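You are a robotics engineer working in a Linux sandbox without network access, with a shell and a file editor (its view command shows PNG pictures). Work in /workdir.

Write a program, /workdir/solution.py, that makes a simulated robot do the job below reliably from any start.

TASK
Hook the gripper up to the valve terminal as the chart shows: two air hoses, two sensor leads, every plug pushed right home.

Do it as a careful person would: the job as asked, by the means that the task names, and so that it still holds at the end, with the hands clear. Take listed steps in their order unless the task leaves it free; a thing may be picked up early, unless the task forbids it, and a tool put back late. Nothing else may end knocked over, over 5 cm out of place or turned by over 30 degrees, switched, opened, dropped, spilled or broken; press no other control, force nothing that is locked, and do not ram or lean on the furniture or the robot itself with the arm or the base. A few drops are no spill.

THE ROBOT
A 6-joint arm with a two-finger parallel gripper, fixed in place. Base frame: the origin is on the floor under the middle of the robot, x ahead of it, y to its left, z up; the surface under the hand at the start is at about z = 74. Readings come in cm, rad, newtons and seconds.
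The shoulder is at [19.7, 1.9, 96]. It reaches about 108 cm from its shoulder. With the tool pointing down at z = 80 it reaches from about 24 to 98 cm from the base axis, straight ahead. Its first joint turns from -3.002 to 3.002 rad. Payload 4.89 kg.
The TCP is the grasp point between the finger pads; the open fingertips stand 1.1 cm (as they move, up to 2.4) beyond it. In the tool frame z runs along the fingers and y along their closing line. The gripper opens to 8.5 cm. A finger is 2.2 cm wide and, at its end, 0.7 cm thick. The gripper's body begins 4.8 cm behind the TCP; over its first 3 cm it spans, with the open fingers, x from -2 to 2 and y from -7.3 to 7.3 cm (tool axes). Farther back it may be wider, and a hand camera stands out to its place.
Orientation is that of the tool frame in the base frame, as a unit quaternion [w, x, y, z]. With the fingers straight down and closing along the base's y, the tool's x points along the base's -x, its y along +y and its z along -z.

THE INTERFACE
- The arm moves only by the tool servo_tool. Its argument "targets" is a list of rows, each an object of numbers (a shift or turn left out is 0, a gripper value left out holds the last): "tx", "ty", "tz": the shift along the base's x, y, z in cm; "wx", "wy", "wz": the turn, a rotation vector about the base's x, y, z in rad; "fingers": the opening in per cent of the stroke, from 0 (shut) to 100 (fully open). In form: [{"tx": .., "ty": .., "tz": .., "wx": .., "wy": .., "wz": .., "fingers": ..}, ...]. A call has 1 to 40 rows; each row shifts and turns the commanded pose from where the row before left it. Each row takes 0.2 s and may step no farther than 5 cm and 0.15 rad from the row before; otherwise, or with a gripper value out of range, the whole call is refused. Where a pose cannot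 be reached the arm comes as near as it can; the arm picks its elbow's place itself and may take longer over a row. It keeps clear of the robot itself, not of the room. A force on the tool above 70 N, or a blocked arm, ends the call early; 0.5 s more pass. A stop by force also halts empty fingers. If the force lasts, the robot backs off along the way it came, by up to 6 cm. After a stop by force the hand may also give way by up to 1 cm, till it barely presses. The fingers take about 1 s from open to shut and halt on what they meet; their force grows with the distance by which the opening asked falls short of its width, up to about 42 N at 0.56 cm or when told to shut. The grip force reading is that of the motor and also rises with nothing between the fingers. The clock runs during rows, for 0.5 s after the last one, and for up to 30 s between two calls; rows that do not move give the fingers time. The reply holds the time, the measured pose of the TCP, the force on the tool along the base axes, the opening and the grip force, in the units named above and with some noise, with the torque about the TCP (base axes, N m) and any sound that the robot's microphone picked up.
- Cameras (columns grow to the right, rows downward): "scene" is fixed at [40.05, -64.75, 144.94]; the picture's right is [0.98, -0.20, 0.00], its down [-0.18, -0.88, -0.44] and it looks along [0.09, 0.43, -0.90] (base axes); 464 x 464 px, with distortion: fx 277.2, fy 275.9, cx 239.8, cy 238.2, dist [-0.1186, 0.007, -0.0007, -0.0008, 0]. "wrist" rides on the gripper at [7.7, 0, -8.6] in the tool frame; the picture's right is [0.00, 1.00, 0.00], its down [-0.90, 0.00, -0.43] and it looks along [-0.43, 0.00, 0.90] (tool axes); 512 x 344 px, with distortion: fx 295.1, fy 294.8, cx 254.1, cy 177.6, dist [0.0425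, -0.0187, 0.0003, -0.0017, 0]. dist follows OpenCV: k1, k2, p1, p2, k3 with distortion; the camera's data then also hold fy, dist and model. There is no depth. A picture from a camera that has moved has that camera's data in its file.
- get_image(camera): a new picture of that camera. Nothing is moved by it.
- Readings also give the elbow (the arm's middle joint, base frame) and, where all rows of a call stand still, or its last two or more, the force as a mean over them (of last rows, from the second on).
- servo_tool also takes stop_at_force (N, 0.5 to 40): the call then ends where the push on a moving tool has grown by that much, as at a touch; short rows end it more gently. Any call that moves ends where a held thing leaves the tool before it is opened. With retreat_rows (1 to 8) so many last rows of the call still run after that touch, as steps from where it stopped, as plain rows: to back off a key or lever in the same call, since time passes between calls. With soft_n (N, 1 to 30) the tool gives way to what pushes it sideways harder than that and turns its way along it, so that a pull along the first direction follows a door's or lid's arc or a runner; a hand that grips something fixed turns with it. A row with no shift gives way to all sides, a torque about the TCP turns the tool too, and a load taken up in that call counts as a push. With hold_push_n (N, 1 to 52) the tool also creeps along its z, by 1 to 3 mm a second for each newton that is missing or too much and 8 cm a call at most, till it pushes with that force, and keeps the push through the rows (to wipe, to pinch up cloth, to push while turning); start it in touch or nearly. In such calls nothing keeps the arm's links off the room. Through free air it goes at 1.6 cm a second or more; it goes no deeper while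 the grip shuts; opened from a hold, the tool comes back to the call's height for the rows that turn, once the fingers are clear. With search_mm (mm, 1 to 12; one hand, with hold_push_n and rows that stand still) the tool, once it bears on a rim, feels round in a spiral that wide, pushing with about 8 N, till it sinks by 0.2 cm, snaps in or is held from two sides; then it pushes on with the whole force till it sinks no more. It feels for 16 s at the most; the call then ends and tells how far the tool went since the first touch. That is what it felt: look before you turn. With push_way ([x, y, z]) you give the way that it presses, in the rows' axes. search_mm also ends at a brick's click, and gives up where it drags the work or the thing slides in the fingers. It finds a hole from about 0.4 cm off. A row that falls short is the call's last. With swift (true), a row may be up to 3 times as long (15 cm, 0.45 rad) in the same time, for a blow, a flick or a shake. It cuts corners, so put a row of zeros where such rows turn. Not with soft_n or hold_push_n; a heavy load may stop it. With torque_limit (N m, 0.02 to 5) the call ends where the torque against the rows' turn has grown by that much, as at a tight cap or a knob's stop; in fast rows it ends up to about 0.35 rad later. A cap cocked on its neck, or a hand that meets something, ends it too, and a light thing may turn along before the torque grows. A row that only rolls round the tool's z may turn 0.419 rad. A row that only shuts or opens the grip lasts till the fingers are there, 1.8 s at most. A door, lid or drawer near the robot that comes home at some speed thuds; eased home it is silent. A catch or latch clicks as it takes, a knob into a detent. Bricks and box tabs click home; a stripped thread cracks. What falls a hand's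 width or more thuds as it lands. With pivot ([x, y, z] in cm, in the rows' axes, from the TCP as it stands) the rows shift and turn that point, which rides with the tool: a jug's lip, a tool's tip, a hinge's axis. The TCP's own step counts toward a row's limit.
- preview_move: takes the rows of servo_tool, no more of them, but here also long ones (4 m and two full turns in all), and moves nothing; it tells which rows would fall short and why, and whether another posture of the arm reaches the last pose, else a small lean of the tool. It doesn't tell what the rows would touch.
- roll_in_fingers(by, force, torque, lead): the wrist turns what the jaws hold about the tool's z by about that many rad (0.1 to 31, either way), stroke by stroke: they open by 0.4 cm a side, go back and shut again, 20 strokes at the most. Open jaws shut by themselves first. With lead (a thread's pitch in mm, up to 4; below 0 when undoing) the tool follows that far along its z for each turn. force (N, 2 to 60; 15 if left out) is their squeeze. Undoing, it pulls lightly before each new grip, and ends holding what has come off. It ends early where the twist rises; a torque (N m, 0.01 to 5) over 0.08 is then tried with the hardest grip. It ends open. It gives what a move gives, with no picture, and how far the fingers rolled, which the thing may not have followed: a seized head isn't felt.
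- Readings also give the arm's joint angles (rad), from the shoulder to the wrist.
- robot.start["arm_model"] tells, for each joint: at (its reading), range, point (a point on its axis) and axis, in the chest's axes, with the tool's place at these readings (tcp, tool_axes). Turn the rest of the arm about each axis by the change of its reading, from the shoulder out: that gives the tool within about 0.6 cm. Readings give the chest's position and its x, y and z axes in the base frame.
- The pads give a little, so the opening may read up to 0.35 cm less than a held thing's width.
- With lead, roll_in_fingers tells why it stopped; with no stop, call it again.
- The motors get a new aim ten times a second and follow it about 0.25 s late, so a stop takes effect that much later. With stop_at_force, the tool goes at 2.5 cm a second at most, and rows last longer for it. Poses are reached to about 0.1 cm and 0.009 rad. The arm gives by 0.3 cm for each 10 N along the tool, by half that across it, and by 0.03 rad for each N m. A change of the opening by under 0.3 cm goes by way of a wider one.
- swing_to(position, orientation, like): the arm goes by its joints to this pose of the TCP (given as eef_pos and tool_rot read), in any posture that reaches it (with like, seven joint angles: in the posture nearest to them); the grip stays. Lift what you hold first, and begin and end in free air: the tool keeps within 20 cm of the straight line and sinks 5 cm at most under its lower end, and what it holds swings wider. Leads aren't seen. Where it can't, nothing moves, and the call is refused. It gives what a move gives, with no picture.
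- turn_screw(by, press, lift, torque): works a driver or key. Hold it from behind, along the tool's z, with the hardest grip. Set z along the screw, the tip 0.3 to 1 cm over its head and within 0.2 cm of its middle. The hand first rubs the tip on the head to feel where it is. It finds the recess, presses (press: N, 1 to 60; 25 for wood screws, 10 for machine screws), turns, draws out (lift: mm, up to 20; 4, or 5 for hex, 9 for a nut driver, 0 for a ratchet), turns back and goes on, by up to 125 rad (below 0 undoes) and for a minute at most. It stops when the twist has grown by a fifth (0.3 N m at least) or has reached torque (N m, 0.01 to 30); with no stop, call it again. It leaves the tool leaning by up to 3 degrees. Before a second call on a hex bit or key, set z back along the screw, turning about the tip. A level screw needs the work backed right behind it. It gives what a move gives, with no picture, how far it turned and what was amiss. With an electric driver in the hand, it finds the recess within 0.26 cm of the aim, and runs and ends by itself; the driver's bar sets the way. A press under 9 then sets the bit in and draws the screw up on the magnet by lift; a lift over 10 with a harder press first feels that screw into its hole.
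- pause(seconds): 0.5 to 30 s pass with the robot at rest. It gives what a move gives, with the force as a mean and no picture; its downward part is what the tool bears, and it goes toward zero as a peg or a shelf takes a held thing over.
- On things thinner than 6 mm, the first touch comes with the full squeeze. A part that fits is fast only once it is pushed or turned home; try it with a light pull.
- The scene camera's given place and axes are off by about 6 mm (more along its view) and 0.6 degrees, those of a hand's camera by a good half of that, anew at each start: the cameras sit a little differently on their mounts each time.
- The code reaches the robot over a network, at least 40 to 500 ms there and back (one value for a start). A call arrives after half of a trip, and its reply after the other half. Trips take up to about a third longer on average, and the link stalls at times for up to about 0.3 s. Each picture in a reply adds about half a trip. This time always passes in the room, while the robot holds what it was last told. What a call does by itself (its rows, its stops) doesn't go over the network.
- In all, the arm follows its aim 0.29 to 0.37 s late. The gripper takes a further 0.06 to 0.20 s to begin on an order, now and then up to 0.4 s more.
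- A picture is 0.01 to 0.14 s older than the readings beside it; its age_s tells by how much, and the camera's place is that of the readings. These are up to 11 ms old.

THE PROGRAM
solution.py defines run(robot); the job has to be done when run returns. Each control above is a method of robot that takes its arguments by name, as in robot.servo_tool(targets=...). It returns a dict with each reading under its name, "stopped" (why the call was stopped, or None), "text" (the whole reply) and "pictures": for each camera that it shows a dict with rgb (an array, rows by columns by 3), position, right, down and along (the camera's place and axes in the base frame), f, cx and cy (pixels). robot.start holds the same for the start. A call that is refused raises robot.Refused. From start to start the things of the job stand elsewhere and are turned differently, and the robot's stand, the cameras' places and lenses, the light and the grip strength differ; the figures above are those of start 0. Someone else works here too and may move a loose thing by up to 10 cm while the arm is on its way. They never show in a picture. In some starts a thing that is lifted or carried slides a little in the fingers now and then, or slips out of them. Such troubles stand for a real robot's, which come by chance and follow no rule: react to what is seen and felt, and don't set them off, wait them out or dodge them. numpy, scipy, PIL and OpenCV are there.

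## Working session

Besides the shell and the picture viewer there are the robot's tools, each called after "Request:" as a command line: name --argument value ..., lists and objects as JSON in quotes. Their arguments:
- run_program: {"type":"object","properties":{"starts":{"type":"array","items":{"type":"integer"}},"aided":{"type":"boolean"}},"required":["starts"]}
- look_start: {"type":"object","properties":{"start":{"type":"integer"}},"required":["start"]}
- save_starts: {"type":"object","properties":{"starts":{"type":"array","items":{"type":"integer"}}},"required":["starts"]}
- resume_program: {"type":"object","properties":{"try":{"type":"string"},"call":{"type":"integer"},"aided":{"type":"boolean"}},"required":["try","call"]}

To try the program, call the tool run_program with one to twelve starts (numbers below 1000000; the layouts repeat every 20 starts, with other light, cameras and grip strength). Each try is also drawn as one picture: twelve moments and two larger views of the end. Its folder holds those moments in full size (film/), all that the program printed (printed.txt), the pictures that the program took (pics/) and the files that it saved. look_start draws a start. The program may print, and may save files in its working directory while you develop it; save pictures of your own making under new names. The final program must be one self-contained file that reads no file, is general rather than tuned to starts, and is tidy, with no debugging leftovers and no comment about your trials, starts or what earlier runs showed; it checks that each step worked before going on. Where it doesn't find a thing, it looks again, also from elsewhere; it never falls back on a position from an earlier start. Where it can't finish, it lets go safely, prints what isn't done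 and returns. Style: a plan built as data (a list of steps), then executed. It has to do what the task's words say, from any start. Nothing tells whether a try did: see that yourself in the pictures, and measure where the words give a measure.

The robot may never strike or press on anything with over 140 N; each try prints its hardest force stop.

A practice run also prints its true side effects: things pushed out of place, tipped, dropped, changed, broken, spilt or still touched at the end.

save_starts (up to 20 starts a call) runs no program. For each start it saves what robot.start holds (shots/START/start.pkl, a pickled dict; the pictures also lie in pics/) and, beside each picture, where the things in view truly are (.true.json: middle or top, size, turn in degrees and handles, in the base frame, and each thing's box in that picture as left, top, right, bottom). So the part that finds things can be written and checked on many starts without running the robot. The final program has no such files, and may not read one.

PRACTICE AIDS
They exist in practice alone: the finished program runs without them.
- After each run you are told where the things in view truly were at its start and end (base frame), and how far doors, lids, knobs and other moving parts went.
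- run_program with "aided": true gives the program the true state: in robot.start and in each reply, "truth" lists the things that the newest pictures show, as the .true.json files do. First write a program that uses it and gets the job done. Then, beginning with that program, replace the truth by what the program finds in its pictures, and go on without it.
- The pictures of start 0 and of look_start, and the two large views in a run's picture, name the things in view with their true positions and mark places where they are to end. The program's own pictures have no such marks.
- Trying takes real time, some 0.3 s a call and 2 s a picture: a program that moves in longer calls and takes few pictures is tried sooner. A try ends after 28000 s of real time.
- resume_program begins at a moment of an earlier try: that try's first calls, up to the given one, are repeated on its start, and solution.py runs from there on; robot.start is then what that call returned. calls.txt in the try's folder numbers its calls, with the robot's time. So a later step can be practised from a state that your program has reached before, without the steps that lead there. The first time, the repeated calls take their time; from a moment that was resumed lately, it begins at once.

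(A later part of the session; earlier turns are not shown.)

```bash
cd /workdir; cat src/a_head.py src/b_geom.py src/c_ports.py
```

```text
"""Hooks the gripper up to the valve terminal: two air hoses and two sensor leads.

The wrist camera finds the ports and the plugs. Each plug is picked from the table, pushed into
its port and tried with a light pull. A plug that the hand cannot get at is first towed into the
open by its cable. Lengths are in cm and angles in degrees; heights count from the table top.
"""

import functools
import itertools

import cv2
import numpy as np
from scipy import ndimage
from scipy.optimize import least_squares
from scipy.spatial.transform import Rotation

# The chart: each lead's colour and the two ports that it joins.
CHART = {
    "red": ("CLOSE", "A"),
    "blue": ("OPEN", "B"),
    "yellow": ("S1", "IN 1"),
    "green": ("S2", "IN 2"),
}

# Each step is a method of Job with its arguments. The plan ends at the first inspection that is
# passed; a later round sees only to the plugs that are not yet home.
ROUND = [
    ("connect", "red"),
    ("connect", "blue"),
    ("connect", "yellow"),
    ("connect", "green"),
    ("inspect",),
]
PLAN = [("survey",), *ROUND, *ROUND, *ROUND]

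# The port faces, each read from left to right.
BLOCKS = {
    "gripper": (("S1", "sensor"), ("S2", "sensor"), ("OPEN", "air"), ("CLOSE", "air")),
    "terminal": (("A", "air"), ("B", "air"), ("IN 1", "sensor"), ("IN 2", "sensor")),
}
PORT_PITCH = 3.6
PORT_HEIGHT = 4.5

# Hue and saturation of each lead, seen against the grey of the table.
COLOURS = {"red": (3, 1.2), "blue": (-141, 0.8), "yellow": (46, 1.05), "green": (127, 0.7)}

PLUG_LENGTH = 3.0
PLUG_RADIUS = 0.75
PLUG_REST = 0.68
BOOT_LENGTH = 1.0
PIN_LENGTH = 1.3

# What the hand keeps away from, in the bench frame: x from and to, y from and to, top.
FIXTURES = [
    (0.0, 11.0, -18.0, 18.0, 7.8),     # both blocks
    (4.5, 9.5, -21.0, 21.0, 1.5),      # their lugs
    (1.0, 11.0, -17.5, -3.0, 13.0),    # the valves
    (1.5, 11.0, 5.5, 15.0, 20.0),      # the gripper's cylinder and jaws
    (10.0, 60.0, -27.0, 32.0, 45.0),   # the chart
    (15.0, 60.0, -32.0, -17.0, 2.0),   # the supply cable
    (-40.0, 60.0, 49.0, 90.0, 90.0),   # the wall
]

# The open strip of table in front of the blocks, where plugs are towed and laid down.
STRIP_X = (-17.0, -7.0)
STRIP_Y = (-38.0, 38.0)

TABLE = 74.0
UP = np.array([0.0, 0.0, 1.0])
FINGERS_DOWN = np.diag([-1.0, 1.0, -1.0])

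# The arm: a point on its first joint's axis, and how far its wrist stands beside that axis.
FIRST_JOINT = np.array([6.0, 0.0, 0.0])
WRIST_OFFSET = 13.8

# The hand: its stroke, its shut fingers' reach beyond the TCP and its camera.
STROKE = 8.5
FINGER_REACH = 2.38
FINGER_HALF_WIDTH = 1.1
FINGER_THICKNESS = 0.7
CAMERA_AT = np.array([7.7, 0.0, -8.6])
CAMERA_LEAN = 25.4
HAND_MARGIN = 0.6

# How a plug is held. At the ports before the gripper's jaws the hand leans more, to clear them.
GRASP_LEAN = 4.0
GRASP_LEAN_AT = {"S2": 12.0, "OPEN": 12.0}
GRASP_BEHIND = 0.4
PLUG_OPENING = 2.6
PLUG_CLOSING = 0.95
CABLE_OPENING = 1.6
CABLE_CLOSING = 0.26

# How a lead is held for towing: the fingers' skew and roll, and how much wider they come down.
# Askew, they turn the lead as they shut.
CABLE_HOLDS = [(0, 0, 0.0), (0, 0, -0.5), (-20, 0, 0.8), (20, 0, 0.8), (-40, 0, 1.8), (40, 0, 1.8)]
BODY_HOLDS = [*CABLE_HOLDS, (0, -12, 0.0), (0, 12, 0.0)]

# Heights of the TCP: to look down from, to pass over everything, and to carry a plug.
LOOK_HEIGHT = 26.0
PASS_HEIGHT = 23.0
CARRY_HEIGHT = 10.5

# Forces in N: that tell a touch, that end a careful move, that push a plug home, that push a stiff
# one home, and that try it.
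TOUCH_FORCE = 3.0
GUARD_FORCE = 7.0
PUSH_FORCE = 22.0
FIRM_FORCES = (28.0, 35.0)
PULL_FORCE = 4.0


class Trouble(Exception):
    """A step did not work out."""


# ---------------------------------------------------------------- geometry

def level(heading):
    """The level unit vector of a heading."""
    return np.array([np.cos(np.radians(heading)), np.sin(np.radians(heading)), 0.0])


def heading_of(vector):
    return float(np.degrees(np.arctan2(vector[1], vector[0])))


def wrap(angle):
    return (angle + 180.0) % 360.0 - 180.0


def unit(vectors):
    return vectors / np.maximum(np.linalg.norm(vectors, axis=-1, keepdims=True), 1e-9)


def distance(a, b):
    return float(np.linalg.norm(a - b))


def ramp(values, low, high):
    """0 at `low`, 1 at `high` and level beyond them."""
    return np.clip((values - low) / (high - low), 0.0, 1.0)


def level_axes(heading):
    return np.column_stack([level(heading), level(heading + 90), UP])


def tool_axes(heading, lean, roll=0.0):
    """Fingers down, leaning toward the heading and rolled to its left; the camera behind them."""
    return Rotation.from_euler("ZXY", [heading, roll, -lean], degrees=True).as_matrix() @ FINGERS_DOWN


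def attitude_of(axes):
    heading, roll, pitch = Rotation.from_matrix(axes @ FINGERS_DOWN).as_euler("ZXY", degrees=True)
    return np.array([heading, -pitch, roll])


def aimed_at(point, heading, lean, away):
    """The tool's position that puts a point in the middle of the wrist picture."""
    sight = tool_axes(heading, lean + CAMERA_LEAN)[:, 2]
    return point - away * sight - tool_axes(heading, lean) @ CAMERA_AT


def peak(score):
    """Row and column of a map's maximum, to a fraction of a cell."""
    index = np.unravel_index(np.argmax(score), score.shape)
    place = np.array(index, float)
    for axis, line in enumerate((score[:, index[1]], score[index[0]])):
        i = index[axis]
        if 0 < i < len(line) - 1:
            bend = line[i - 1] - 2 * line[i] + line[i + 1]
            place[axis] += 0.5 * (line[i - 1] - line[i + 1]) / min(bend, -1e-9)
    return place


class Frame:
    """Level axes on the table top, given by their origin and heading in the base frame."""

    def __init__(self, x=0.0, y=0.0, heading=0.0):
        self.origin, self.axes = np.array([x, y, TABLE]), level_axes(heading)

    def point(self, in_base):
        return (np.asarray(in_base, float) - self.origin) @ self.axes

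    def to_base(self, way):
        return self.axes @ way


class View:
    """A picture with its camera; `mount` corrects the camera's given place and axes."""

    def __init__(self, picture, frame, mount=np.zeros(6)):
        self.picture = picture
        self.rgb = picture["rgb"]
        self.hidden = np.zeros(self.rgb.shape[:2], bool)
        given = np.array([picture["right"], picture["down"], picture["along"]], float) @ frame.axes
        self.position = frame.point(picture["position"]) + mount[:3] @ given
        self.axes = Rotation.from_rotvec(mount[3:]).as_matrix() @ given
        self.focal = np.array([picture["f"], picture.get("fy", picture["f"])])
        self.middle = np.array([picture["cx"], picture["cy"]])
        self.dist = np.asarray(picture.get("dist", np.zeros(5)), float)

    def project(self, points):
        """Pixels of points; far outside the picture for those that it cannot show."""
        local = (np.asarray(points) - self.position) @ self.axes.T
        depth = np.maximum(local[..., 2], 1e-3)
        x, y = local[..., 0] / depth, local[..., 1] / depth
        r2 = x * x + y * y
        k1, k2, p1, p2, k3 = self.dist
        radial = 1 + r2 * (k1 + r2 * (k2 + r2 * k3))
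        bent = np.stack([x * radial + 2 * p1 * x * y + p2 * (r2 + 2 * x * x),
                         y * radial + p1 * (r2 + 2 * y * y) + 2 * p2 * x * y], -1)
        return np.where((r2 < 2.2)[..., None], bent * self.focal + self.middle, -1e3)

    def rays(self, pixels):
        if len(pixels) == 0:
            return np.zeros((0, 3))
        matrix = np.array([[self.focal[0], 0, self.middle[0]], [0, self.focal[1], self.middle[1]], [0, 0, 1]])
        flat = cv2.undistortPoints(np.asarray(pixels, float).reshape(-1, 1, 2), matrix, self.dist)[:, 0]
        return unit(np.column_stack([flat, np.ones(len(flat))]) @ self.axes)

    def on_table(self, pixels):
        rays = self.rays(pixels)
        return self.position - rays * (self.position[2] / np.minimum(rays[:, 2], -1e-3))[:, None]

    def sample(self, image, points, outside=0.0):
        """An image's values at an array of points."""
        pixels = self.project(points).astype(np.float32).reshape(-1, points.shape[-2], 2)
        values = cv2.remap(image, pixels, None, cv2.INTER_LINEAR,
                           borderMode=cv2.BORDER_CONSTANT, borderValue=(outside,) * 4)
        return values.reshape(points.shape[:-1] + image.shape[2:])

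    def hides(self, points, spots, radius):
        """Which points fall, in this picture, on balls round the spots."""
        offsets = spots - self.position
        along = unit(points - self.position) @ offsets.T
        return np.any((offsets ** 2).sum(axis=1) - along ** 2 < radius ** 2, axis=1)

    def cover(self):
        """How fully each lead's colour covers each pixel; NaN where the fingers hide it."""
        light = cv2.GaussianBlur(self.rgb.astype(np.float32), (0, 0), 0.5)
        rows, columns = light.shape[:2]
        light /= np.median(light[:2 * rows // 3, columns // 4:-columns // 4], axis=(0, 1)) + 1e-3
        red, green, blue = cv2.split(light)
        u, v = red - 0.5 * (green + blue), 0.866 * (green - blue)
        hue, saturation = np.degrees(np.arctan2(v, u)), np.hypot(u, v) / (light.mean(-1) + 0.15)
        layers = {name: ramp(saturation, 0.2, 0.75 * full) * ramp(np.abs(wrap(hue - own)), 22, 14)
                  for name, (own, full) in COLOURS.items()}
        layers["yellow"] *= ramp(hue, 39.5, 43.0)  # brass is a little redder
        cover = np.dstack(list(layers.values())).astype(np.float32)
        cover[self.hidden] = np.nan
        return cover


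# ------------------------------------------------------------------- ports

class Block:
    """A row of four ports; `heading` points into the face."""

    def __init__(self, name, middle, heading):
        self.name, self.middle, self.heading = name, np.asarray(middle, float), float(heading)
        self.inward, self.left = level(heading), level(heading + 90)
        self.kinds = dict(BLOCKS[name])
        self.ports = {port: self.middle + self.left * PORT_PITCH * (1.5 - i)
                      for i, (port, _) in enumerate(BLOCKS[name])}


def bench_bearing(view):
    """The heading from the base toward the leads' colours in a picture, or None."""
    bearings = []
    for layer in np.moveaxis(view.cover, -1, 0):
        places = view.on_table(np.argwhere(layer > 0.5)[:, ::-1])
        places = places[(places[:, 0] > 0) & (np.linalg.norm(places, axis=1) < 105)]
        if len(places) >= 10:
            bearings.append(heading_of(np.median(places, axis=0)))
    return (min(bearings) + max(bearings)) / 2 if len(bearings) > 1 else None


def port_pattern(kind, across, up):
    """1 where a port is dark in blue light (its hole and its ring or hexagon), else 0."""
    radius = np.hypot(across, up)
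    if kind == "sensor":
        return ((radius < 0.35) | ((radius > 0.78) & (radius < 1.15))).astype(np.float32)
    hexagon = np.maximum(np.abs(across), 0.5 * np.abs(across) + 0.866 * np.abs(up))
    return ((radius < 0.45) | ((hexagon > 0.68) & (hexagon < 1.0))).astype(np.float32)


def find_blocks(view, heading, cell=0.2):
    """Searches one picture for both rows of ports, on faces turned roughly toward the camera."""
    ahead, left = level(heading), level(heading + 90)
    along, across = np.meshgrid(np.arange(12, 80, cell), np.arange(-48, 48, cell), indexing="ij")
    grid = view.position * [1, 1, 0] + along[..., None] * ahead + across[..., None] * left
    light = np.log(view.rgb.astype(np.float32) + 8)
    darkness, warmth = -light[..., 2], light[..., 0] - light[..., 2]
    spots = [(0.0, 0.0, 4.0)]
    for radius, weight in ((0.58, -0.5), (0.92, 0.5), (1.4, -0.5)):
        spots += [(radius * np.cos(a), radius * np.sin(a), weight) for a in np.arange(8) * np.pi / 4]
    weights = np.array([w for _, _, w in spots])
    weights = unit(weights - weights.mean())
    heights = sorted({round(up, 3) for _, up, _ in spots})
    layers = {h: view.sample(darkness, grid + UP * (PORT_HEIGHT + h), np.nan) for h in heights}
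    brass = sum(view.sample(warmth, grid + UP * (PORT_HEIGHT + h)) for h in (-0.9, 0.9)) / 2

    def shifted(image, turn, by):
        way = level(turn + 90) * by / cell
        matrix = np.float32([[1, 0, way[1]], [0, 1, way[0]]])
        return cv2.warpAffine(image, matrix, image.shape[::-1], flags=cv2.INTER_LINEAR | cv2.WARP_INVERSE_MAP)

    best = {}
    for turn in range(-48, 49, 3):
        samples = np.array([shifted(layers[round(up, 3)], turn, side) for side, up, _ in spots])
        samples -= samples.mean(0)
        match = np.nan_to_num(np.tensordot(weights, samples, 1) / np.sqrt((samples ** 2).sum(0) + 0.05))
        match = cv2.dilate(match.astype(np.float32), np.ones((2, 2)))
        offsets = PORT_PITCH * (1.5 - np.arange(4))
        row = np.array([shifted(match, turn, by) for by in offsets])
        tint = np.array([shifted(brass, turn, by) for by in offsets])
        score = 0.5 * row.mean(0) + 0.5 * row.min(0)
        for name, ports in BLOCKS.items():
            air = np.array([kind == "air" for _, kind in ports])
            typed = np.where(tint[air].min(0) > tint[~air].max(0) + 0.1, score, 0)
            index = np.unravel_index(np.argmax(typed), typed.shape)
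            if typed[index] > best.get(name, (0.4,))[0]:
                best[name] = (typed[index], Block(name, grid[index] + UP * PORT_HEIGHT, heading + turn))
    return {name: block for name, (_, block) in best.items()}


def sight_port(view, block, port, reach, cell=0.04):
    """The pixel of a port's middle if it shows plainly within `reach` of its supposed place."""
    def square(half):
        steps = np.arange(-round(half / cell), round(half / cell) + 1) * cell
        return np.meshgrid(steps, steps)

    middle, kind = block.ports[port], block.kinds[port]
    across, up = square(1.4 + reach)
    patch = view.sample(view.rgb[..., 2].astype(np.float32),
                        middle + across[..., None] * block.left + up[..., None] * UP, np.nan)
    if np.isnan(patch).any():
        return None
    blur = 0.9 * distance(middle, view.position) / view.focal[0] / cell
    pattern = cv2.GaussianBlur(port_pattern(kind, *square(1.4)), (0, 0), blur)
    score = cv2.matchTemplate(-patch, pattern, cv2.TM_CCOEFF_NORMED)
    if score.max() < 0.8:
        return None
    rise, shift = (peak(score) - (len(score) - 1) / 2) * cell
    return view.project(middle + shift * block.left + rise * UP)


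def calibrate(pictures, frame, blocks):
    """Fits the blocks' places and the wrist camera's mounting to the ports in several pictures."""
    names = list(blocks)

    def unpack(x):
        return {name: Block(name, [*x[7 + 3 * i:9 + 3 * i], x[6]], x[9 + 3 * i]) for i, name in enumerate(names)}

    def misfit(x, sightings):
        fitted, views = unpack(x), [View(picture, frame, x[:6]) for picture in pictures]
        errors = [views[i].project(fitted[name].ports[port]) - pixel for i, name, port, pixel in sightings]
        priors = [x[:3] / 0.4, x[3:6] / 0.008, [(x[6] - PORT_HEIGHT) / 0.05]]
        return np.concatenate([np.ravel(errors) / 0.25, *priors])

    x = np.concatenate([np.zeros(6), [PORT_HEIGHT], *[[*b.middle[:2], b.heading] for b in blocks.values()]])
    for reach in (1.2, 0.5):
        sightings = []
        for i, picture in enumerate(pictures):
            view = View(picture, frame, x[:6])
            for name, block in unpack(x).items():
                seen = {port: sight_port(view, block, port, reach) for port in block.ports}
                sightings += [(i, name, port, pixel) for port, pixel in seen.items() if pixel is not None]
        if any(sum(s[1] == name for s in sightings) < 3 for name in names):
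            raise Trouble("the ports do not show plainly")
        x = least_squares(misfit, x, args=(sightings,), loss="soft_l1", x_scale="jac").x
    if np.median(np.abs(misfit(x, sightings))) > 2:
        raise Trouble("the pictures of the ports do not agree")
    return unpack(x), x[:6]
```

```bash
cd /workdir; cat src/d_leads.py src/e_hand.py
```

```text
# ------------------------------------------------------------------- leads

class Plug:
    """A plug's body: its middle, the heading of its pin and the angle by which the pin rises."""

    def __init__(self, colour, middle, heading, rise=0.0):
        self.colour, self.middle = colour, np.array(middle, float)
        self.heading, self.rise = float(wrap(heading)), float(rise)
        self.way = np.cos(np.radians(rise)) * level(heading) + np.sin(np.radians(rise)) * UP

    def ahead(self, length):
        return self.middle + length * self.way

    def shifted(self, by):
        return Plug(self.colour, self.middle + by, self.heading, self.rise)

    def reversed(self):
        return Plug(self.colour, self.middle, self.heading + 180, -self.rise)

    def settled(self):
        """The plug flat on the table, if that is how it seems to lie."""
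        if self.middle[2] > PLUG_REST + 0.3:
            return self
        return Plug(self.colour, [*self.middle[:2], PLUG_REST], self.heading)

    def bare_ends(self):
        """Points round the pin and the boot, which do not show the lead's colour."""
        pin = PLUG_LENGTH / 2 + np.linspace(0, PIN_LENGTH, 5)
        boot = -PLUG_LENGTH / 2 - np.linspace(0, BOOT_LENGTH, 4)
        aside = 0.6 * level(self.heading + 90)
        return np.array([self.ahead(length) + side * aside for length in (*pin, *boot) for side in (-1, 0, 1)])

    def beyond_outline(self, eye, rays, length=PLUG_LENGTH, radius=PLUG_RADIUS):
        """How far each ray passes outside the body; below zero for rays that meet it."""
        across = np.cross(rays, self.way)
        sine = np.maximum(np.linalg.norm(across, axis=1), 0.3)
        cosine, offset = rays @ self.way, eye - self.middle
        aside = np.abs(across @ offset) / sine
        along = (offset @ self.way - cosine * (rays @ offset)) / sine
        end_face = np.abs(cosine) * np.sqrt(np.maximum(radius ** 2 - aside ** 2, 0.01))
        return np.maximum(aside - radius, np.abs(along) - sine * length / 2 - end_face)

    def surroundings(self, view, twin):
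        """The rays round the body but for those that meet its twin, their cover by its colour, and
        how far no other colour hides it."""
        half = int(3.0 * view.focal[0] / distance(self.middle, view.position))
        steps = np.arange(-half, half + 1, 1 + half // 35)
        pixels = np.rint(view.project(self.middle)).astype(int) + np.dstack(np.meshgrid(steps, steps)).reshape(-1, 2)
        pixels = pixels[np.all((pixels >= 0) & (pixels < view.rgb.shape[1::-1]), axis=1)]
        pixels = pixels[~view.hidden[pixels[:, 1], pixels[:, 0]]]
        if twin:
            pixels = pixels[twin.beyond_outline(view.position, view.rays(pixels)) > 0.1]
        cover = view.cover[pixels[:, 1], pixels[:, 0]]
        own = cover[:, list(COLOURS).index(self.colour)]
        return view.rays(pixels), own, ramp(cover.sum(axis=1) - own, 0.5, 0.1)

    def likeness(self, view, twin=None):
        """Near 1 if a picture shows this body with little of its colour round it; NaN if hidden."""
        rays, own, bare = self.surroundings(view, twin)
        beyond = self.beyond_outline(view.position, rays)
        inside, ring = bare * (beyond < -0.1), (beyond > 0.15) & (beyond < 0.6)
        if inside.sum() < 0.8 * (view.focal[0] / distance(self.middle, view.position)) ** 2 / 4 or not ring.any():
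            return np.nan
        return float(np.average(own, weights=inside) - 1.5 * own[ring].mean())

    def fitted(self, views, twin=None):
        """The pose nearby whose outline agrees best with the pictures."""
        data = [(view.position, *self.surroundings(view, twin)) for view in views]
        first = np.array([*self.middle, self.heading, self.rise, PLUG_LENGTH - 0.15, PLUG_RADIUS])
        leeway = np.array([1.0, 1.0, 0.5, 20.0, 8.0, 0.1, 0.04])

        def misfit(x):
            plug = Plug(self.colour, x[:3], *x[3:5])
            errors = [bare * (ramp(plug.beyond_outline(eye, rays, *x[5:]), 0.16, -0.16) - own)
                      for eye, rays, own, bare in data]
            return np.concatenate([*errors, 0.5 * (x - first) / leeway])

        x = least_squares(misfit, first, loss="soft_l1", f_scale=0.5, x_scale=leeway, max_nfev=25).x
        return Plug(self.colour, x[:3], *x[3:5])


class Scan:
    """The space over a part of the table, filled where several pictures agree on a lead."""

    CELL = np.array([0.2, 0.2, 0.5])
    LOW, HIGH = np.array([-30.0, -22.0, 0.25]), np.array([20.0, 22.0, 8.0])

    def __init__(self, views, y):
        self.views = views
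        self.corner = self.LOW + [0.0, y, 0.0]
        counts = np.ceil((self.HIGH - self.LOW) / self.CELL).astype(int)
        grid = self.corner + np.moveaxis(np.indices(counts), 0, -1) * self.CELL
        covers = np.array([view.sample(view.cover, grid.swapaxes(0, 2), np.nan).swapaxes(0, 2) for view in views])
        seen = np.isfinite(covers).sum(axis=0)
        self.mean = np.where(seen > 1, np.nansum(covers, axis=0) / np.maximum(seen, 1), 0).astype(np.float32)
        self.solid = np.where(seen > 1, np.fmin.reduce(covers), 0)
        self.points = {colour: grid[self.solid[..., i] > 0.2] for i, colour in enumerate(COLOURS)}

    def filled(self, colour, points):
        """How surely a colour fills the space at each point."""
        cells = np.moveaxis((points - self.corner) / self.CELL, -1, 0).copy()
        cells[2] = np.maximum(cells[2], 0)
        return ndimage.map_coordinates(self.solid[..., list(COLOURS).index(colour)], cells, order=1)

    def plugs(self):
        return {colour: self.find_plugs(colour) for colour in COLOURS}

    def find_plugs(self, colour):
        """The plugs of a colour, the plainest first. Two that touch are fitted in turn."""
        views, guesses, found = self.views, self.thick_places(colour), []

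        def known(plug):
            return any(distance(plug.middle, other.middle) < 1.2 for _, other in found)

        trials = [(guess, None) for guess in guesses]
        trials += [pair for pair in itertools.permutations(guesses, 2)
                   if 1.2 < distance(pair[0].middle, pair[1].middle) < 3.5 and pair[0].middle[2] < 2.5]
        for guess, twin in trials:
            if known(guess):
                continue
            plug = guess.fitted(views, twin)
            twin = twin and twin.fitted(views, plug)
            plug = plug.fitted(views, twin)
            likeness = [value for value in (plug.likeness(view, twin) for view in views) if np.isfinite(value)]
            if len(likeness) > 1 and min(likeness) > (0.7 if twin else 0.45) and plug.middle[2] > 0.2 and not known(plug):
                found.append((np.mean(likeness), max(plug, plug.reversed(), key=self.cable_behind).settled()))
        return [plug for _, plug in sorted(found, key=lambda entry: -entry[0])]

    def thick_places(self, colour):
        """Rough poses where a colour forms a patch of a plug's size."""
        own = self.mean[..., 1:13, list(COLOURS).index(colour)]
        evidence = own - ramp(self.mean[..., 1:13, :].sum(axis=-1), 1, 0)
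        offsets = (np.moveaxis(np.indices((25, 25, 1)), 0, -1)[:, :, 0] - [12, 12, 0]) * self.CELL
        headings, scores = np.arange(0, 180, 15), []
        for heading in headings:
            along, aside, _ = np.moveaxis(np.abs(offsets @ level_axes(heading)), -1, 0)
            beyond = np.maximum(along - PLUG_LENGTH / 2, aside - PLUG_RADIUS)
            inside, ring = np.float32(beyond < -0.1), np.float32((beyond > 0.2) & (beyond < 0.7))
            scores.append(cv2.filter2D(evidence, -1, inside / inside.sum()) - cv2.filter2D(own, -1, ring / ring.sum()))
        score, turn = np.max(scores, axis=0), np.argmax(scores, axis=0)
        cells = np.argwhere((score > 0.15) & (score == ndimage.maximum_filter(score, (9, 9, 7))))
        cells = sorted(map(tuple, cells), key=lambda cell: -score[cell])[:6]
        return [Plug(colour, self.corner + np.add(cell, [0, 0, 1]) * self.CELL, headings[turn[cell]]) for cell in cells]

    def cable_behind(self, plug):
        """How plainly a cable leaves the plug's rear end."""
        lengths = PLUG_LENGTH / 2 + BOOT_LENGTH + np.arange(0.1, 1.4, 0.2)
        spread = np.array(list(itertools.product([0], (-0.3, 0, 0.3), (-0.5, 0, 0.4)))) @ level_axes(plug.heading).T
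        points = np.array([plug.ahead(-length) for length in lengths])[:, None] + spread
        return float(self.filled(plug.colour, points).max(axis=1).mean())

    def trace(self, plug, length=26):
        """Points on the plug's cable, 1 cm apart, from its boot as far as it can be followed."""
        points, heading = [plug.ahead(-PLUG_LENGTH / 2 - BOOT_LENGTH)], plug.heading + 180
        turns, rises = np.arange(-48, 49, 4), np.arange(-0.8, 0.81, 0.2)
        lost = 0
        while len(points) <= length and lost < 3:
            ways = np.array([[level(heading + turn) + rise * UP for rise in rises] for turn in turns])
            probes = points[-1] + ways[..., None, :] * np.array([0.5, 1.0, 1.0, 1.5, 2.0])[:, None]
            filled = self.filled(plug.colour, probes).mean(axis=-1)
            score = filled - (turns[:, None] / 150) ** 2 - 0.1 * np.abs(rises) - 0.05 * (probes[..., 1, 2] < 0.1)
            best = np.unravel_index(np.argmax(score), score.shape)
            lost = lost + 1 if filled[best] < 0.12 else 0
            heading += turns[best[0]]
            points.append(np.maximum(points[-1] + ways[best], [-np.inf, -np.inf, 0.2]))
        return np.array(points[:len(points) - lost])

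    def clutter(self, plug, cable):
        """The points of all leads, but for those that are this plug or this stretch of cable."""
        body = [plug.ahead(length) for length in np.arange(-1.2, 1.3, 0.3)]
        ends = [plug.ahead(length) for length in (-2.4, -2.1, -1.8, 1.8, 2.1, 2.4)]
        line = np.vstack([cable, (cable[1:] + cable[:-1]) / 2])
        others = itertools.chain(*self.plugs.values())
        kept = [other.bare_ends() for other in others if distance(other.middle, plug.middle) > PLUG_RADIUS]
        for colour, points in self.points.items():
            known = [(body, 1.15), (ends, 0.8)] + [(line, 0.7)] * (colour == plug.colour)
            explained = sum(np.any([view.hides(points, np.array(spots), radius) for spots, radius in known], axis=0).astype(int)
                            for view in self.views)
            kept.append(points[explained < 2])
        return np.concatenate(kept)


# ---------------------------------------------------------------- the hand

def hand_outline():
    """Points on the nearly shut hand, its camera and the wrist, in the tool frame."""
    sections = np.array([(FINGER_REACH, 1.1, 2.0), (0.0, 1.2, 2.8), (-2.0, 1.6, 4.6), (-4.5, 2.0, 6.5), (-8.4, 2.5, 6.5)])
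    rim = np.array([(x, y) for x in (-1, 0, 1) for y in np.linspace(-1, 1, 7)])
    points = [(x * np.interp(-z, -sections[:, 0], sections[:, 1]), y * np.interp(-z, -sections[:, 0], sections[:, 2]), z)
              for z in np.linspace(FINGER_REACH, -8.4, 10) for x, y in rim]
    points += [6.3 * level(turn) + z * UP for z in (-8.5, -12, -16, -20) for turn in range(0, 360, 20)]
    points += [CAMERA_AT + corner for corner in itertools.product((-2, 2.5), (-4.5, 0, 4.5), (1.0, -4.0))]
    return np.array(points)


HAND = hand_outline()


def clearance(points, boxes):
    """The least distance from any of the points to any of the boxes."""
    points = points.reshape(-1, 1, 3)
    outside = np.stack([np.maximum(boxes[:, 0] - points[..., 0], points[..., 0] - boxes[:, 1]),
                        np.maximum(boxes[:, 2] - points[..., 1], points[..., 1] - boxes[:, 3]),
                        points[..., 2] - boxes[:, 4]], -1)
    return float(np.linalg.norm(np.maximum(outside, 0), axis=-1).min())


class Grasp:
    """A pose of the hand, with the opening that it comes down with and the one that it closes to."""

    def __init__(self, position, attitude, opening=PLUG_OPENING, closing=PLUG_CLOSING):
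        self.position, self.attitude, self.opening, self.closing = position, attitude, opening, closing
        self.heading, self.lean = attitude[:2]
        self.axes = tool_axes(*attitude)

    @classmethod
    def of_plug(cls, plug, port):
        """Across the plug's body, so deep that the fingertips just meet a table under it."""
        lean = GRASP_LEAN_AT.get(port, GRASP_LEAN) + np.clip(plug.rise, -20, 20)
        c, s = np.cos(np.radians(lean)), np.sin(np.radians(lean))
        depth = FINGER_REACH + (FINGER_HALF_WIDTH * abs(s) - PLUG_REST) / c
        return cls(plug.ahead(-GRASP_BEHIND) - depth * tool_axes(plug.heading, lean)[:, 2], (plug.heading, lean))

    @classmethod
    def for_towing(cls, point, attitude, body, wider):
        """Across a plug's body or its cable, as deep as the table allows."""
        opening, closing = (PLUG_OPENING, PLUG_CLOSING) if body else (CABLE_OPENING, CABLE_CLOSING)
        position = point - 0.9 * UP - FINGER_REACH * tool_axes(*attitude)[:, 2]
        grasp = cls(position, attitude, opening + wider, closing)
        return grasp.shifted(max(-grasp.tip_height(), 0) * UP)

    def shifted(self, by):
        return Grasp(self.position + by, self.attitude, self.opening, self.closing)

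    def tip_height(self):
        """How high the lowest corner of the fingertips stands."""
        corner = np.abs(self.axes[2, :2]) @ [FINGER_HALF_WIDTH, self.opening / 2 + FINGER_THICKNESS]
        return self.position[2] + FINGER_REACH * self.axes[2, 2] - corner

    def room(self, boxes):
        return clearance(self.position + HAND @ self.axes.T, boxes)

    def finger_room(self, clutter):
        """How far the fingers, and the gap between them, stay from these points on the way down."""
        tips = self.position + FINGER_REACH * self.axes[:, 2]
        along, aside, up = ((clutter - tips) @ level_axes(self.heading)).T
        behind = np.clip(up, 0, 3) * np.tan(np.radians(self.lean))
        gaps = np.maximum(np.maximum(along, -along - behind) - FINGER_HALF_WIDTH,
                          np.abs(aside) - self.opening / 2 - FINGER_THICKNESS)
        return float(gaps[up > -0.7].min(initial=np.inf))


# --------------------------------------------------------------------- arm

def percent_open(opening):
    return float(min(opening / STROKE, 1.0) * 100)


class Arm:
    """Moves the tool by position, heading and lean in a frame, and takes pictures."""

    def __init__(self, robot):
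        self.robot = robot
        self.reading = robot.start
        self.mount = np.zeros(6)
        self.snaps = 0
        self.work_in(Frame())

    def work_in(self, frame):
        self.frame = frame
        self.take(self.reading)

    def take(self, reading):
        w, x, y, z = reading["tool_rot"]
        self.reading = reading
        self.position = self.frame.point(reading["eef_pos"])
        self.axes = self.frame.axes.T @ Rotation.from_quat([x, y, z, w]).as_matrix()
        self.opening = reading["grip_width"]
        self.force = np.array(reading["force"]) @ self.frame.axes

    def servo(self, rows, **options):
        """Runs rows; returns why they were stopped, or None."""
        self.take(self.robot.servo_tool(targets=rows, **options))
        self.snaps += any(line.startswith("heard") and "snap" in line for line in self.reading["text"].splitlines())
        return self.reading["stopped"]

    def neutral(self, position):
        """The heading at which the last joint stands in the middle of its range."""
        outward = (position - self.frame.point(FIRST_JOINT))[:2]
        return heading_of(outward) - np.degrees(np.arcsin(min(1.0, WRIST_OFFSET / np.linalg.norm(outward))))

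    def unwound(self, heading, position):
        neutral = self.neutral(position)
        return neutral + wrap(heading - neutral)

    def reaches(self, grasp):
        radius = np.linalg.norm((grasp.position - self.frame.point(np.zeros(3)))[:2])
        return 28 < radius < 95 and abs(wrap(grasp.heading - self.neutral(grasp.position))) < 150

    def move(self, position, attitude=None, opening=None, step=4.0, force=None):
        """Goes straight to a position and an attitude; returns why it stopped, or None."""
        first, change = attitude_of(self.axes), np.zeros(3)
        if attitude is not None:
            change = attitude_of(tool_axes(*attitude)) - first
            change[0] = self.unwound(attitude[0], position) - self.unwound(first[0], self.position)
        count = int(max(distance(position, self.position) / step, np.linalg.norm(change) / 7)) + 1
        rows, axes = [], self.axes
        for part in np.arange(1, count + 1) / count:
            goal = axes if attitude is None else tool_axes(*(first + part * change))
            values = [*self.frame.to_base((position - self.position) / count),
                      *self.frame.to_base(Rotation.from_matrix(goal @ axes.T).as_rotvec())]
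            rows.append(dict(zip(("tx", "ty", "tz", "wx", "wy", "wz"), map(float, values))))
            axes = goal
        if opening is not None:
            rows[0]["fingers"] = percent_open(opening)
        options = {"stop_at_force": force} if force else {}
        for start in range(0, count, 38):
            stopped = self.servo(rows[start:start + 38] + [{}] * (start + 38 >= count), **options)
            if stopped:
                return stopped
        return None

    def shift(self, by, **options):
        return self.move(self.position + by, **options)

    def rise_to(self, height):
        if self.position[2] < height - 0.5:
            self.shift((height - self.position[2]) * UP)

    def grip(self, opening):
        self.servo([{"fingers": percent_open(opening)}])

    def press(self, way, force, rows=10, **options):
        self.servo([{}] * rows, hold_push_n=force, push_way=self.frame.to_base(way).tolist(), **options)

    def press_into(self, way, spiral_mm):
        """Pushes along a way and feels round for a hole."""
        self.press(way, PUSH_FORCE, rows=3, search_mm=spiral_mm)

    def press_firmly(self, way):
        """Pushes along a way, harder by steps till something snaps, and eases off."""
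        snaps = self.snaps
        for force in FIRM_FORCES:
            if self.snaps == snaps:
                self.press(way, force)
        self.press(way, 1.0)

    def mean_force(self):
        """The force on the resting tool."""
        self.take(self.robot.pause(seconds=1.0))
        return self.force

    def look(self):
        view = View(self.robot.get_image(camera="wrist")["pictures"]["wrist"], self.frame, self.mount)
        reach = np.interp(self.opening, (3.0, STROKE), (FINGER_REACH, 1.1))
        tips = np.array([(FINGER_HALF_WIDTH + 0.2, side * max(self.opening / 2 - 0.3, 0.3), reach + 0.3) for side in (-1, 1)])
        (left, row), (right, _) = np.maximum(view.project(self.position + tips @ self.axes.T), 0).astype(int)
        view.hidden[row:, :left] = view.hidden[row:, right:] = True
        return view
```

```bash
cd /workdir; cat src/f_job.py
```

```text
# --------------------------------------------------------------------- job

class Job:
    """The steps of the plan.

    Once the ports are found, all is in the bench frame: its origin lies on the table between
    the two blocks, x points into their port faces and y along them to the left.
    """

    STATIONS = [(0, -27), (0, 27), (-8, 0), (10, -33), (10, 33), (-14, -27), (-14, 27)]

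    def __init__(self, robot):
        self.robot = robot
        self.arm = Arm(robot)
        self.homes = {}         # port: where a plug sits when it is right home
        self.seated = set()     # ports with their plug home
        self.laid_down = set()  # ports whose plug was laid down to be taken anew
        self.last_seen = {}     # colour: where a loose plug of it was seen
        self.snags = []         # places where a lead was taken for towing
        self.passed = False     # whether an inspection showed every plug home

    def missing(self, colour):
        return [port for port in CHART[colour] if port not in self.seated]

    # ------------------------------------------------------------ the ports

    def survey(self):
        """Finds the ports and sets up the bench frame."""
        arm = self.arm
        bearing = bench_bearing(View(self.robot.start["pictures"]["scene"], arm.frame))
        bearings = [b for b in (bearing, heading_of(arm.position)) if b is not None]
        for turn, bearing in itertools.product((0, -25, 25), bearings + [np.mean(bearings)]):
            arm.move(45 * level(bearing) + 34 * UP, (bearing + turn, 25), STROKE)
            view = arm.look()
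            blocks = find_blocks(view, bearing + turn)
            if len(blocks) == len(BLOCKS) and abs(wrap(blocks["gripper"].heading - blocks["terminal"].heading)) < 20:
                try:
                    return self.measure(view, blocks)
                except Trouble as trouble:
                    print(f"looking again: {trouble}")
        raise Trouble("the ports were not found")

    def measure(self, first, blocks):
        arm = self.arm

        def middle_and_heading():
            left, right = blocks["gripper"].middle, blocks["terminal"].middle
            return left, right, (left + right) / 2, heading_of(left - right) - 90

        left, right, middle, heading = middle_and_heading()
        if abs(wrap(heading - blocks["gripper"].heading)) > 20:
            raise Trouble("the two rows of ports are not side by side")
        pictures = [first.picture]
        for point, turn, lean, away in ((middle, 0, 25, 30), (left, -30, 30, 21), (left, 10, 5, 22),
                                        (right, -10, 5, 22), (right, 30, 30, 21)):
            arm.move(aimed_at(point, heading + turn, lean, away), (heading + turn, lean))
            pictures.append(arm.look().picture)
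        blocks, arm.mount = calibrate(pictures, arm.frame, blocks)
        _, _, middle, heading = middle_and_heading()
        bench = Frame(*middle[:2], heading)
        for colour, ports in CHART.items():
            for port, block in itertools.product(ports, blocks.values()):
                if port in block.ports:
                    home = bench.point(block.ports[port] - block.inward * PLUG_LENGTH / 2 + arm.frame.origin)
                    self.homes[port] = Plug(colour, home, block.heading - heading)
        arm.work_in(bench)

    # -------------------------------------------------------- finding plugs

    def scan(self, centre):
        """Looks down on a part of the table from three places."""
        self.arm.rise_to(PASS_HEIGHT)
        x, y = np.clip(centre[0], -14, 0), np.clip(centre[1], -38, 32)
        side = 1 if self.arm.position[1] > y else -1
        views = []
        for back, aside, lean in ((-6, 8 * side, -2), (2, 0, -20), (-6, -8 * side, -2)):
            self.arm.move(np.array([x + back, y + aside, LOOK_HEIGHT]), (0, lean), STROKE)
            views.append(self.arm.look())
        scan = Scan(views, y)
        for colour, points in scan.points.items():
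            low = points[points[:, 2] < 1.5]
            if len(low) > 300 and colour not in self.last_seen:
                self.last_seen[colour] = low[low[:, 0] > np.percentile(low[:, 0], 80)].mean(axis=0)
        return scan

    def loose_plugs(self, scan, colour):
        seated = [self.homes[port].middle for port in CHART[colour] if port in self.seated]
        plugs = [plug for plug in scan.plugs[colour] if all(distance(plug.middle, home) > 1.2 for home in seated)]
        return plugs[:len(self.missing(colour))]

    def find(self, colour):
        """A scan, and the loose plugs of a lead in it."""
        centres = [self.last_seen[colour]] if colour in self.last_seen else []
        centres += sorted(self.STATIONS, key=lambda station: abs(station[1] - centres[0][1]) if centres else 0)
        for centre in centres:
            scan = self.scan(centre)
            plugs = self.loose_plugs(scan, colour)
            if plugs:
                break
        else:
            raise Trouble(f"no loose {colour} plug was found")
        middle = np.mean([plug.middle for plug in plugs], axis=0)
        one_unseen = len(plugs) < len(self.missing(colour))
        if one_unseen or np.any(np.abs(middle[:2] - centre[:2]) > (12, 9)):
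            second = self.scan((0, middle[1]) if one_unseen and centre[0] < -3 else middle)
            more = self.loose_plugs(second, colour)
            if len(more) >= len(plugs):
                scan, plugs = second, more
        self.last_seen[colour] = np.mean([plug.middle for plug in plugs], axis=0)
        return scan, plugs

    def assign(self, plugs):
        """Pairs of plug and port, in the order of work.

        The far port is served first, with the plug that lies toward it: so the lead is not
        twisted, and its other plug does not end up under it.
        """
        side = np.mean([plug.middle[1] for plug in plugs])
        ports = sorted(self.missing(plugs[0].colour), key=lambda port: -abs(self.homes[port].middle[1] - side))
        toward = np.sign(self.homes[ports[0]].middle[1])
        return list(zip(sorted(plugs, key=lambda plug: -toward * plug.middle[1]), ports))

    # ------------------------------------------------------- freeing a plug

    def room(self, grasp):
        """How far the hand stays from the fixtures and the seated plugs; 0 beyond the arm's reach."""
        rows = [self.homes[port].middle[1] for port in self.seated]
        boxes = np.array(FIXTURES + [(-4.2, 0.0, y - 1, y + 1, PORT_HEIGHT + 1) for y in rows])
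        return grasp.room(boxes) if self.arm.reaches(grasp) else 0.0

    def within_reach(self, plug, port, clutter, margin=0.0):
        """Whether the hand can take a plug without meeting anything else."""
        grasp = Grasp.of_plug(plug, port)
        over_pin = np.linalg.norm((clutter - plug.ahead(PLUG_LENGTH / 2 + 0.4))[:, :2], axis=1) < 1.2 + margin
        return (self.room(grasp) > HAND_MARGIN + margin and grasp.finger_room(clutter) > margin
                and not np.any(clutter[over_pin, 2] > plug.middle[2]))

    def drawback(self, plug, port, clutter):
        """A cost for each way in which a plug would lie badly."""
        x, y, _ = plug.middle
        outside = max(STRIP_X[0] - x, 0) * 3 + max(x - STRIP_X[1], 0) + max(STRIP_Y[0] - y, y - STRIP_Y[1], 0) * 3
        return 3 * outside + sum(weight for margin, weight in ((0.0, 30), (0.7, 10), (1.5, 8))
                                 if not self.within_reach(plug, port, clutter, margin))

    def handholds(self, scan, plug, cable):
        """Ways to take a plug's body or, less gladly, its cable: each with its cost and the lead's heading."""
        places = [(10 * abs(along), True, plug.ahead(along), plug.heading, cable[:4]) for along in (0, -0.9, 0.9)]
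        for i in range(1, len(cable) - 1):
            cost = 15 + 0.8 * i + 3 * cable[i][2] + 20 * (i < 3)
            tangent = heading_of(cable[i - 1] - cable[i + 1])
            places.append((cost, False, cable[i], tangent, cable[max(i - 3, 0):i + 4]))
        for first, body, point, tangent, stretch in places:
            clutter = scan.clutter(plug, stretch)
            clutter = clutter[np.linalg.norm((clutter - point)[:, :2], axis=1) < 6]
            options = []
            for (skew, roll, wider), turn, lean in itertools.product(BODY_HOLDS if body else CABLE_HOLDS,
                                                                     (0, 180), (0, 10, 20, 30)):
                grasp = Grasp.for_towing(point, (tangent + turn + skew, lean, roll), body, wider)
                tightness = max(0.2 - grasp.finger_room(clutter), 0) + 3 * max(HAND_MARGIN - self.room(grasp), 0)
                awkwardness = 9 * abs(wider) + 0.5 * lean + abs(roll) + 0.02 * abs(wrap(grasp.heading))
                if tightness < 1.2:
                    options.append((awkwardness + 60 * tightness, grasp))
            if options:
                cost, grasp = min(options, key=lambda option: option[0])
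                snags = sum(distance(grasp.position, snag) < 2.5 for snag in self.snags)
                yield first + cost + 15 * snags, grasp, tangent

    def plan_tow(self, scan, plug, port):
        """The cost, the grasp and the pull of the tow that brings a plug best into the open."""
        cable = scan.trace(plug)
        clutter = scan.clutter(plug, cable)
        anchors = [self.homes[name].middle for name in CHART[plug.colour] if name in self.seated]
        lying = Plug(plug.colour, [*plug.middle[:2], PLUG_REST], plug.heading)
        best = (np.inf, None, None)
        for first, grasp, tangent in self.handholds(scan, plug, cable):
            for length, turn in itertools.product((4, 6, 8, 11, 14, 17, 20, 24), range(-80, 81, 16)):
                pull = -length * level(tangent + turn)
                path = [grasp.shifted(part * pull + 1.5 * UP) for part in (0.25, 0.5, 0.75, 1)]
                stretch = sum(distance(grasp.position + pull, a) - distance(grasp.position, a) for a in anchors)
                cost = first + length * (1 + abs(turn) / 120) + 3 * max(stretch, 0)
                if cost >= best[0] or path[-1].position[0] < -32 or min(map(self.room, path)) < 0.4:
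                    continue
                cost += self.drawback(lying.shifted(pull), port, clutter)
                cost += 4 * sum(place.finger_room(clutter) < 0 for place in path)
                if cost < best[0]:
                    best = (cost, grasp, pull)
        return best

    def free(self, scan, plug, port):
        """Tows a plug into the open, or one that lies against it if that is much easier."""
        near = [other for colour in CHART for other in self.loose_plugs(scan, colour)
                if distance(other.middle, plug.middle) < 3.6]
        plans = [(*self.plan_tow(scan, other, port), other) for other in near]
        _, grasp, pull, chosen = min(plans, key=lambda plan: plan[0] + 12 * (plan[3] is not plug))
        if grasp is None:
            raise Trouble(f"the hand cannot get at the {plug.colour} plug or its cable")
        self.tow(chosen, grasp, pull)

    def tow(self, plug, grasp, pull):
        """Draws a plug along, low over the table; its cable is stiff enough to keep its shape."""
        arm = self.arm
        self.snags.append(grasp.position)
        self.hover(grasp)
        self.close_on(grasp)
        stopped = arm.shift(1.5 * UP, force=GUARD_FORCE) or arm.shift(pull, step=2, force=GUARD_FORCE)
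        if stopped:
            arm.shift(0.3 * (grasp.position - arm.position) * [1, 1, 0], step=2, force=GUARD_FORCE)
        arm.shift((grasp.position[2] + 0.3 - arm.position[2]) * UP, step=0.5, force=TOUCH_FORCE)
        arm.grip(max(grasp.opening, CABLE_OPENING + 0.4))
        self.last_seen[plug.colour] = plug.middle + arm.position - grasp.position
        if stopped:
            raise Trouble(f"the {plug.colour} lead caught on something or slipped from the fingers")

    def resting_place(self, scan, plug, port):
        """Where a plug can lie flat and free, near where it lay."""
        clutter = scan.clutter(plug, scan.trace(plug))
        places = [Plug(plug.colour, (x, plug.middle[1] + dy, PLUG_REST), np.clip(plug.heading, -45, 45))
                  for x in np.linspace(*STRIP_X, 5) for dy in range(-14, 15, 2)]
        return min(places, key=lambda place: distance(place.middle, plug.middle) + self.drawback(place, port, clutter))

    # ------------------------------------------------------ handling a plug

    def hover(self, grasp):
        self.arm.move(np.array([*grasp.position[:2], PASS_HEIGHT]), grasp.attitude, grasp.opening)
        if self.arm.move(grasp.position + 6.5 * UP):
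            raise Trouble("the hand met something on its way down")

    def close_on(self, grasp):
        """Comes down, till the fingertips touch the table if the grasp lies on it, and closes.

        The full squeeze follows only once the fingers have felt a plug between them.
        """
        arm = self.arm
        on_table = grasp.tip_height() < 0.3
        if not arm.move(grasp.position + 2 * UP, grasp.attitude, step=1, force=GUARD_FORCE):
            arm.move(grasp.position - 0.6 * on_table * UP, step=0.2, force=TOUCH_FORCE)
        if arm.position[2] > grasp.position[2] + 0.25:
            raise Trouble("the fingers met something on their way down")
        arm.grip(grasp.closing)
        if arm.opening < grasp.closing + 0.04:
            arm.grip(grasp.opening)
            raise Trouble("the fingers closed on nothing")
        if self.holding():
            arm.grip(0)

    def holding(self):
        return 1.1 < self.arm.opening < 1.8

    def pick(self, scan, plug, port):
        """Takes a plug, after a last look at it."""
        self.hover(Grasp.of_plug(plug, port))
        view = self.arm.look()
        if not plug.likeness(view) > 0.4:
            raise Trouble(f"the {plug.colour} plug is no longer where it was")
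        grasp = Grasp.of_plug(plug.fitted([*scan.views, view]).settled(), port)
        self.close_on(grasp)
        if not self.holding():
            self.arm.grip(PLUG_OPENING)
            raise Trouble(f"the fingers did not close on the {plug.colour} plug alone")

    def carry(self, goal, lane):
        """Takes the held plug to a pose, by a lane in front of the blocks."""
        arm = self.arm
        x, y, z = arm.position
        height, ahead = max(CARRY_HEIGHT, z), (0, goal.lean)
        legs = [((x, y, height), None), ((min(x, lane), y, height), ahead), ((lane, goal.position[1], height), ahead),
                ((*goal.position[:2], height), goal.attitude), (goal.position, goal.attitude)]
        for place, attitude in legs:
            stopped = arm.move(np.array(place), attitude, step=2, force=GUARD_FORCE)
            if stopped and self.holding() and self.unhook():
                stopped = arm.move(np.array(place), attitude, step=2, force=GUARD_FORCE)
            if not self.holding():
                raise Trouble("the plug slipped out of the fingers")
            if stopped:
                raise Trouble("the plug or its cable caught on something")

    def unhook(self):
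        """Lifts the held plug's cable off whatever the pull on the hand points to; tells if it tried."""
        arm = self.arm
        start, way = arm.position, unit(arm.mean_force())
        length = min(start[2] / max(-way[2], 0.2), 22)
        x, y, _ = start + (length + 5) * way
        over = Grasp(np.array([x, np.clip(y, -50, 40), 0.7 * length + 2]), (0, GRASP_LEAN))
        if way[2] > 0 or x > STRIP_X[1] or self.room(over) < HAND_MARGIN:
            return False
        arm.move(over.position, over.attitude, step=2, force=GUARD_FORCE)
        arm.shift((0.3 * length + 10) * UP, step=2, force=1.5 * GUARD_FORCE)
        arm.move(np.array([*start[:2], arm.position[2]]), step=2, force=GUARD_FORCE)
        return True

    def insert(self, port):
        """Pushes the held plug in till it snaps, tries it with a light pull and lets go."""
        arm, home = self.arm, self.homes[port]
        seat = Grasp.of_plug(home, port)
        before = seat.shifted(0.12 * UP - (PIN_LENGTH + 1.0) * home.way)

        def entered():
            return self.holding() and (seat.position - arm.position) @ home.way < 0.6

        self.carry(before, lane=-15 if len(self.missing(home.colour)) > 1 else -8)
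        for spiral_mm in (5, 10):
            snaps = arm.snaps
            arm.move(before.position + 0.7 * home.way, seat.attitude, step=0.3, force=GUARD_FORCE)
            arm.press_into(home.way, spiral_mm)
            if arm.snaps == snaps and entered():
                arm.press_firmly(home.way)
            if arm.snaps == snaps and entered():
                self.straighten(seat, home)
            if arm.snaps > snaps and self.sits_fast(home):
                return self.leave(port)
            arm.shift((before.position - arm.position) @ home.way * home.way, step=0.3, force=PUSH_FORCE)
            if not self.holding():
                raise Trouble("the plug slipped out of the fingers")
            if entered():
                return self.leave(port)
        raise Trouble(f"the plug did not snap into {port}")

    def straighten(self, seat, home):
        """Lets a plug that sticks in its port come into line with it, takes it anew and pushes again."""
        arm = self.arm
        arm.grip(PLUG_OPENING - 0.2)
        arm.move(seat.position - 0.5 * home.way, seat.attitude, step=0.3, force=GUARD_FORCE)
        arm.grip(0)
        arm.press_firmly(home.way)

    def sits_fast(self, home):
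        """Whether the held plug is at its port and resists a light pull."""
        arm, deepest = self.arm, self.arm.position
        stopped = arm.shift(-0.8 * home.way, step=0.1, force=PULL_FORCE)
        return bool(stopped) and (deepest - arm.position) @ home.way < 0.3 and abs(deepest[1] - home.middle[1]) < 1

    def leave(self, port):
        """Pushes once more, as the pull may have drawn the plug back a little, and lets go."""
        arm, way = self.arm, self.homes[port].way
        arm.press(way, PUSH_FORCE)
        arm.grip(PLUG_OPENING - 0.2)
        arm.shift(8 * UP - 1.5 * way)
        self.seated.add(port)

    def put_down(self, place, port):
        """Lays a held plug on the table, at a place if it can be brought there, and opens."""
        arm, grasp = self.arm, Grasp.of_plug(place, port)
        if self.holding():
            try:
                self.carry(grasp.shifted(UP), lane=-8)
            except Trouble as trouble:
                print(f"putting the plug down here: {trouble}")
            arm.shift((grasp.position[2] - arm.position[2]) * UP, step=0.5, force=TOUCH_FORCE)
        arm.grip(PLUG_OPENING)
        self.last_seen[place.colour] = arm.position

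    def plug_in(self, scan, plug, port):
        self.pick(scan, plug, port)
        try:
            if plug.middle[2] > PLUG_REST and port not in self.laid_down:
                self.laid_down.add(port)
                raise Trouble(f"the {plug.colour} plug did not lie flat, so it is laid down and taken anew")
            self.insert(port)
        except Trouble:
            self.put_down(self.resting_place(scan, plug, port), port)
            raise

    def push_home(self, plug, port):
        """Takes a plug that stands out of its port and pushes it the rest of the way."""
        arm, home = self.arm, self.homes[port]
        grasp = Grasp.of_plug(home.shifted(((plug.middle - home.middle) @ home.way - 0.1) * home.way), port)
        self.hover(grasp)
        self.close_on(grasp)
        arm.press_firmly(home.way)
        if self.sits_fast(home):
            return self.leave(port)
        arm.shift(-(PIN_LENGTH + 1.0) * home.way, step=0.3, force=PUSH_FORCE)
        self.put_down(Plug(plug.colour, (STRIP_X[1] - 3, 2 * home.middle[1], PLUG_REST), 0), port)

    # ------------------------------------------------------------ the steps

    def connect(self, colour):
        """Plugs in both ends of a lead, looking afresh before each move."""
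        setbacks, forward = 0, 3
        for _ in range(20):
            if not self.missing(colour) or setbacks > 3:
                break
            scan, plugs = self.find(colour)
            (plug, port), *trailing = self.assign(plugs)
            standing = [(p, name) for p in plugs for name in self.missing(colour)
                        if distance(p.middle, self.homes[name].middle) < PIN_LENGTH + 0.3]
            try:
                if standing:
                    self.push_home(*standing[0])
                elif forward and trailing and trailing[0][0].middle[0] > STRIP_X[1] + 3.5:
                    forward -= 1
                    self.free(scan, *trailing[0])
                elif setbacks == 2 or not self.within_reach(plug, port, scan.clutter(plug, scan.trace(plug, 3))):
                    self.free(scan, plug, port)
                    setbacks = 0
                else:
                    self.plug_in(scan, plug, port)
                    setbacks = 0
            except Trouble as trouble:
                setbacks += 1
                print(f"trying again: {trouble}")
        if self.missing(colour):
            raise Trouble(f"the {colour} lead is not in yet")

    def inspect(self):
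        """Looks whether every plug sits right home."""
        scan = self.scan((-4, 0))
        believed, self.seated = self.seated, {port for port, home in self.homes.items() if self.shows_home(scan, home)}
        for port in believed - self.seated:
            self.last_seen[self.homes[port].colour] = self.homes[port].middle
        self.passed = len(self.seated) == len(self.homes)

    def shows_home(self, scan, home):
        seen = home.fitted(scan.views)
        off = seen.middle - home.middle
        likeness = [value for value in map(seen.likeness, scan.views) if np.isfinite(value)]
        return bool(likeness) and np.mean(likeness) > 0.4 and off @ home.way > -0.08 and np.linalg.norm(off) < 0.8

    def withdraw(self):
        """Lets go and lifts the hand clear."""
        if self.homes:
            self.arm.grip(max(self.arm.opening, PLUG_OPENING))
            self.arm.rise_to(LOOK_HEIGHT)


def run(robot):
    job = Job(robot)
    for name, *arguments in PLAN:
        try:
            getattr(job, name)(*arguments)
        except (Trouble, robot.Refused) as trouble:
            print(f"{' '.join([name, *arguments])}: {trouble}")
        if job.passed or not job.homes:
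            break
    job.withdraw()
    undone = [f"{colour} plug in {port}" for colour in CHART for port in job.missing(colour)]
    print("Not done: " + ", ".join(undone) if undone else "All eight plugs are home.")
```

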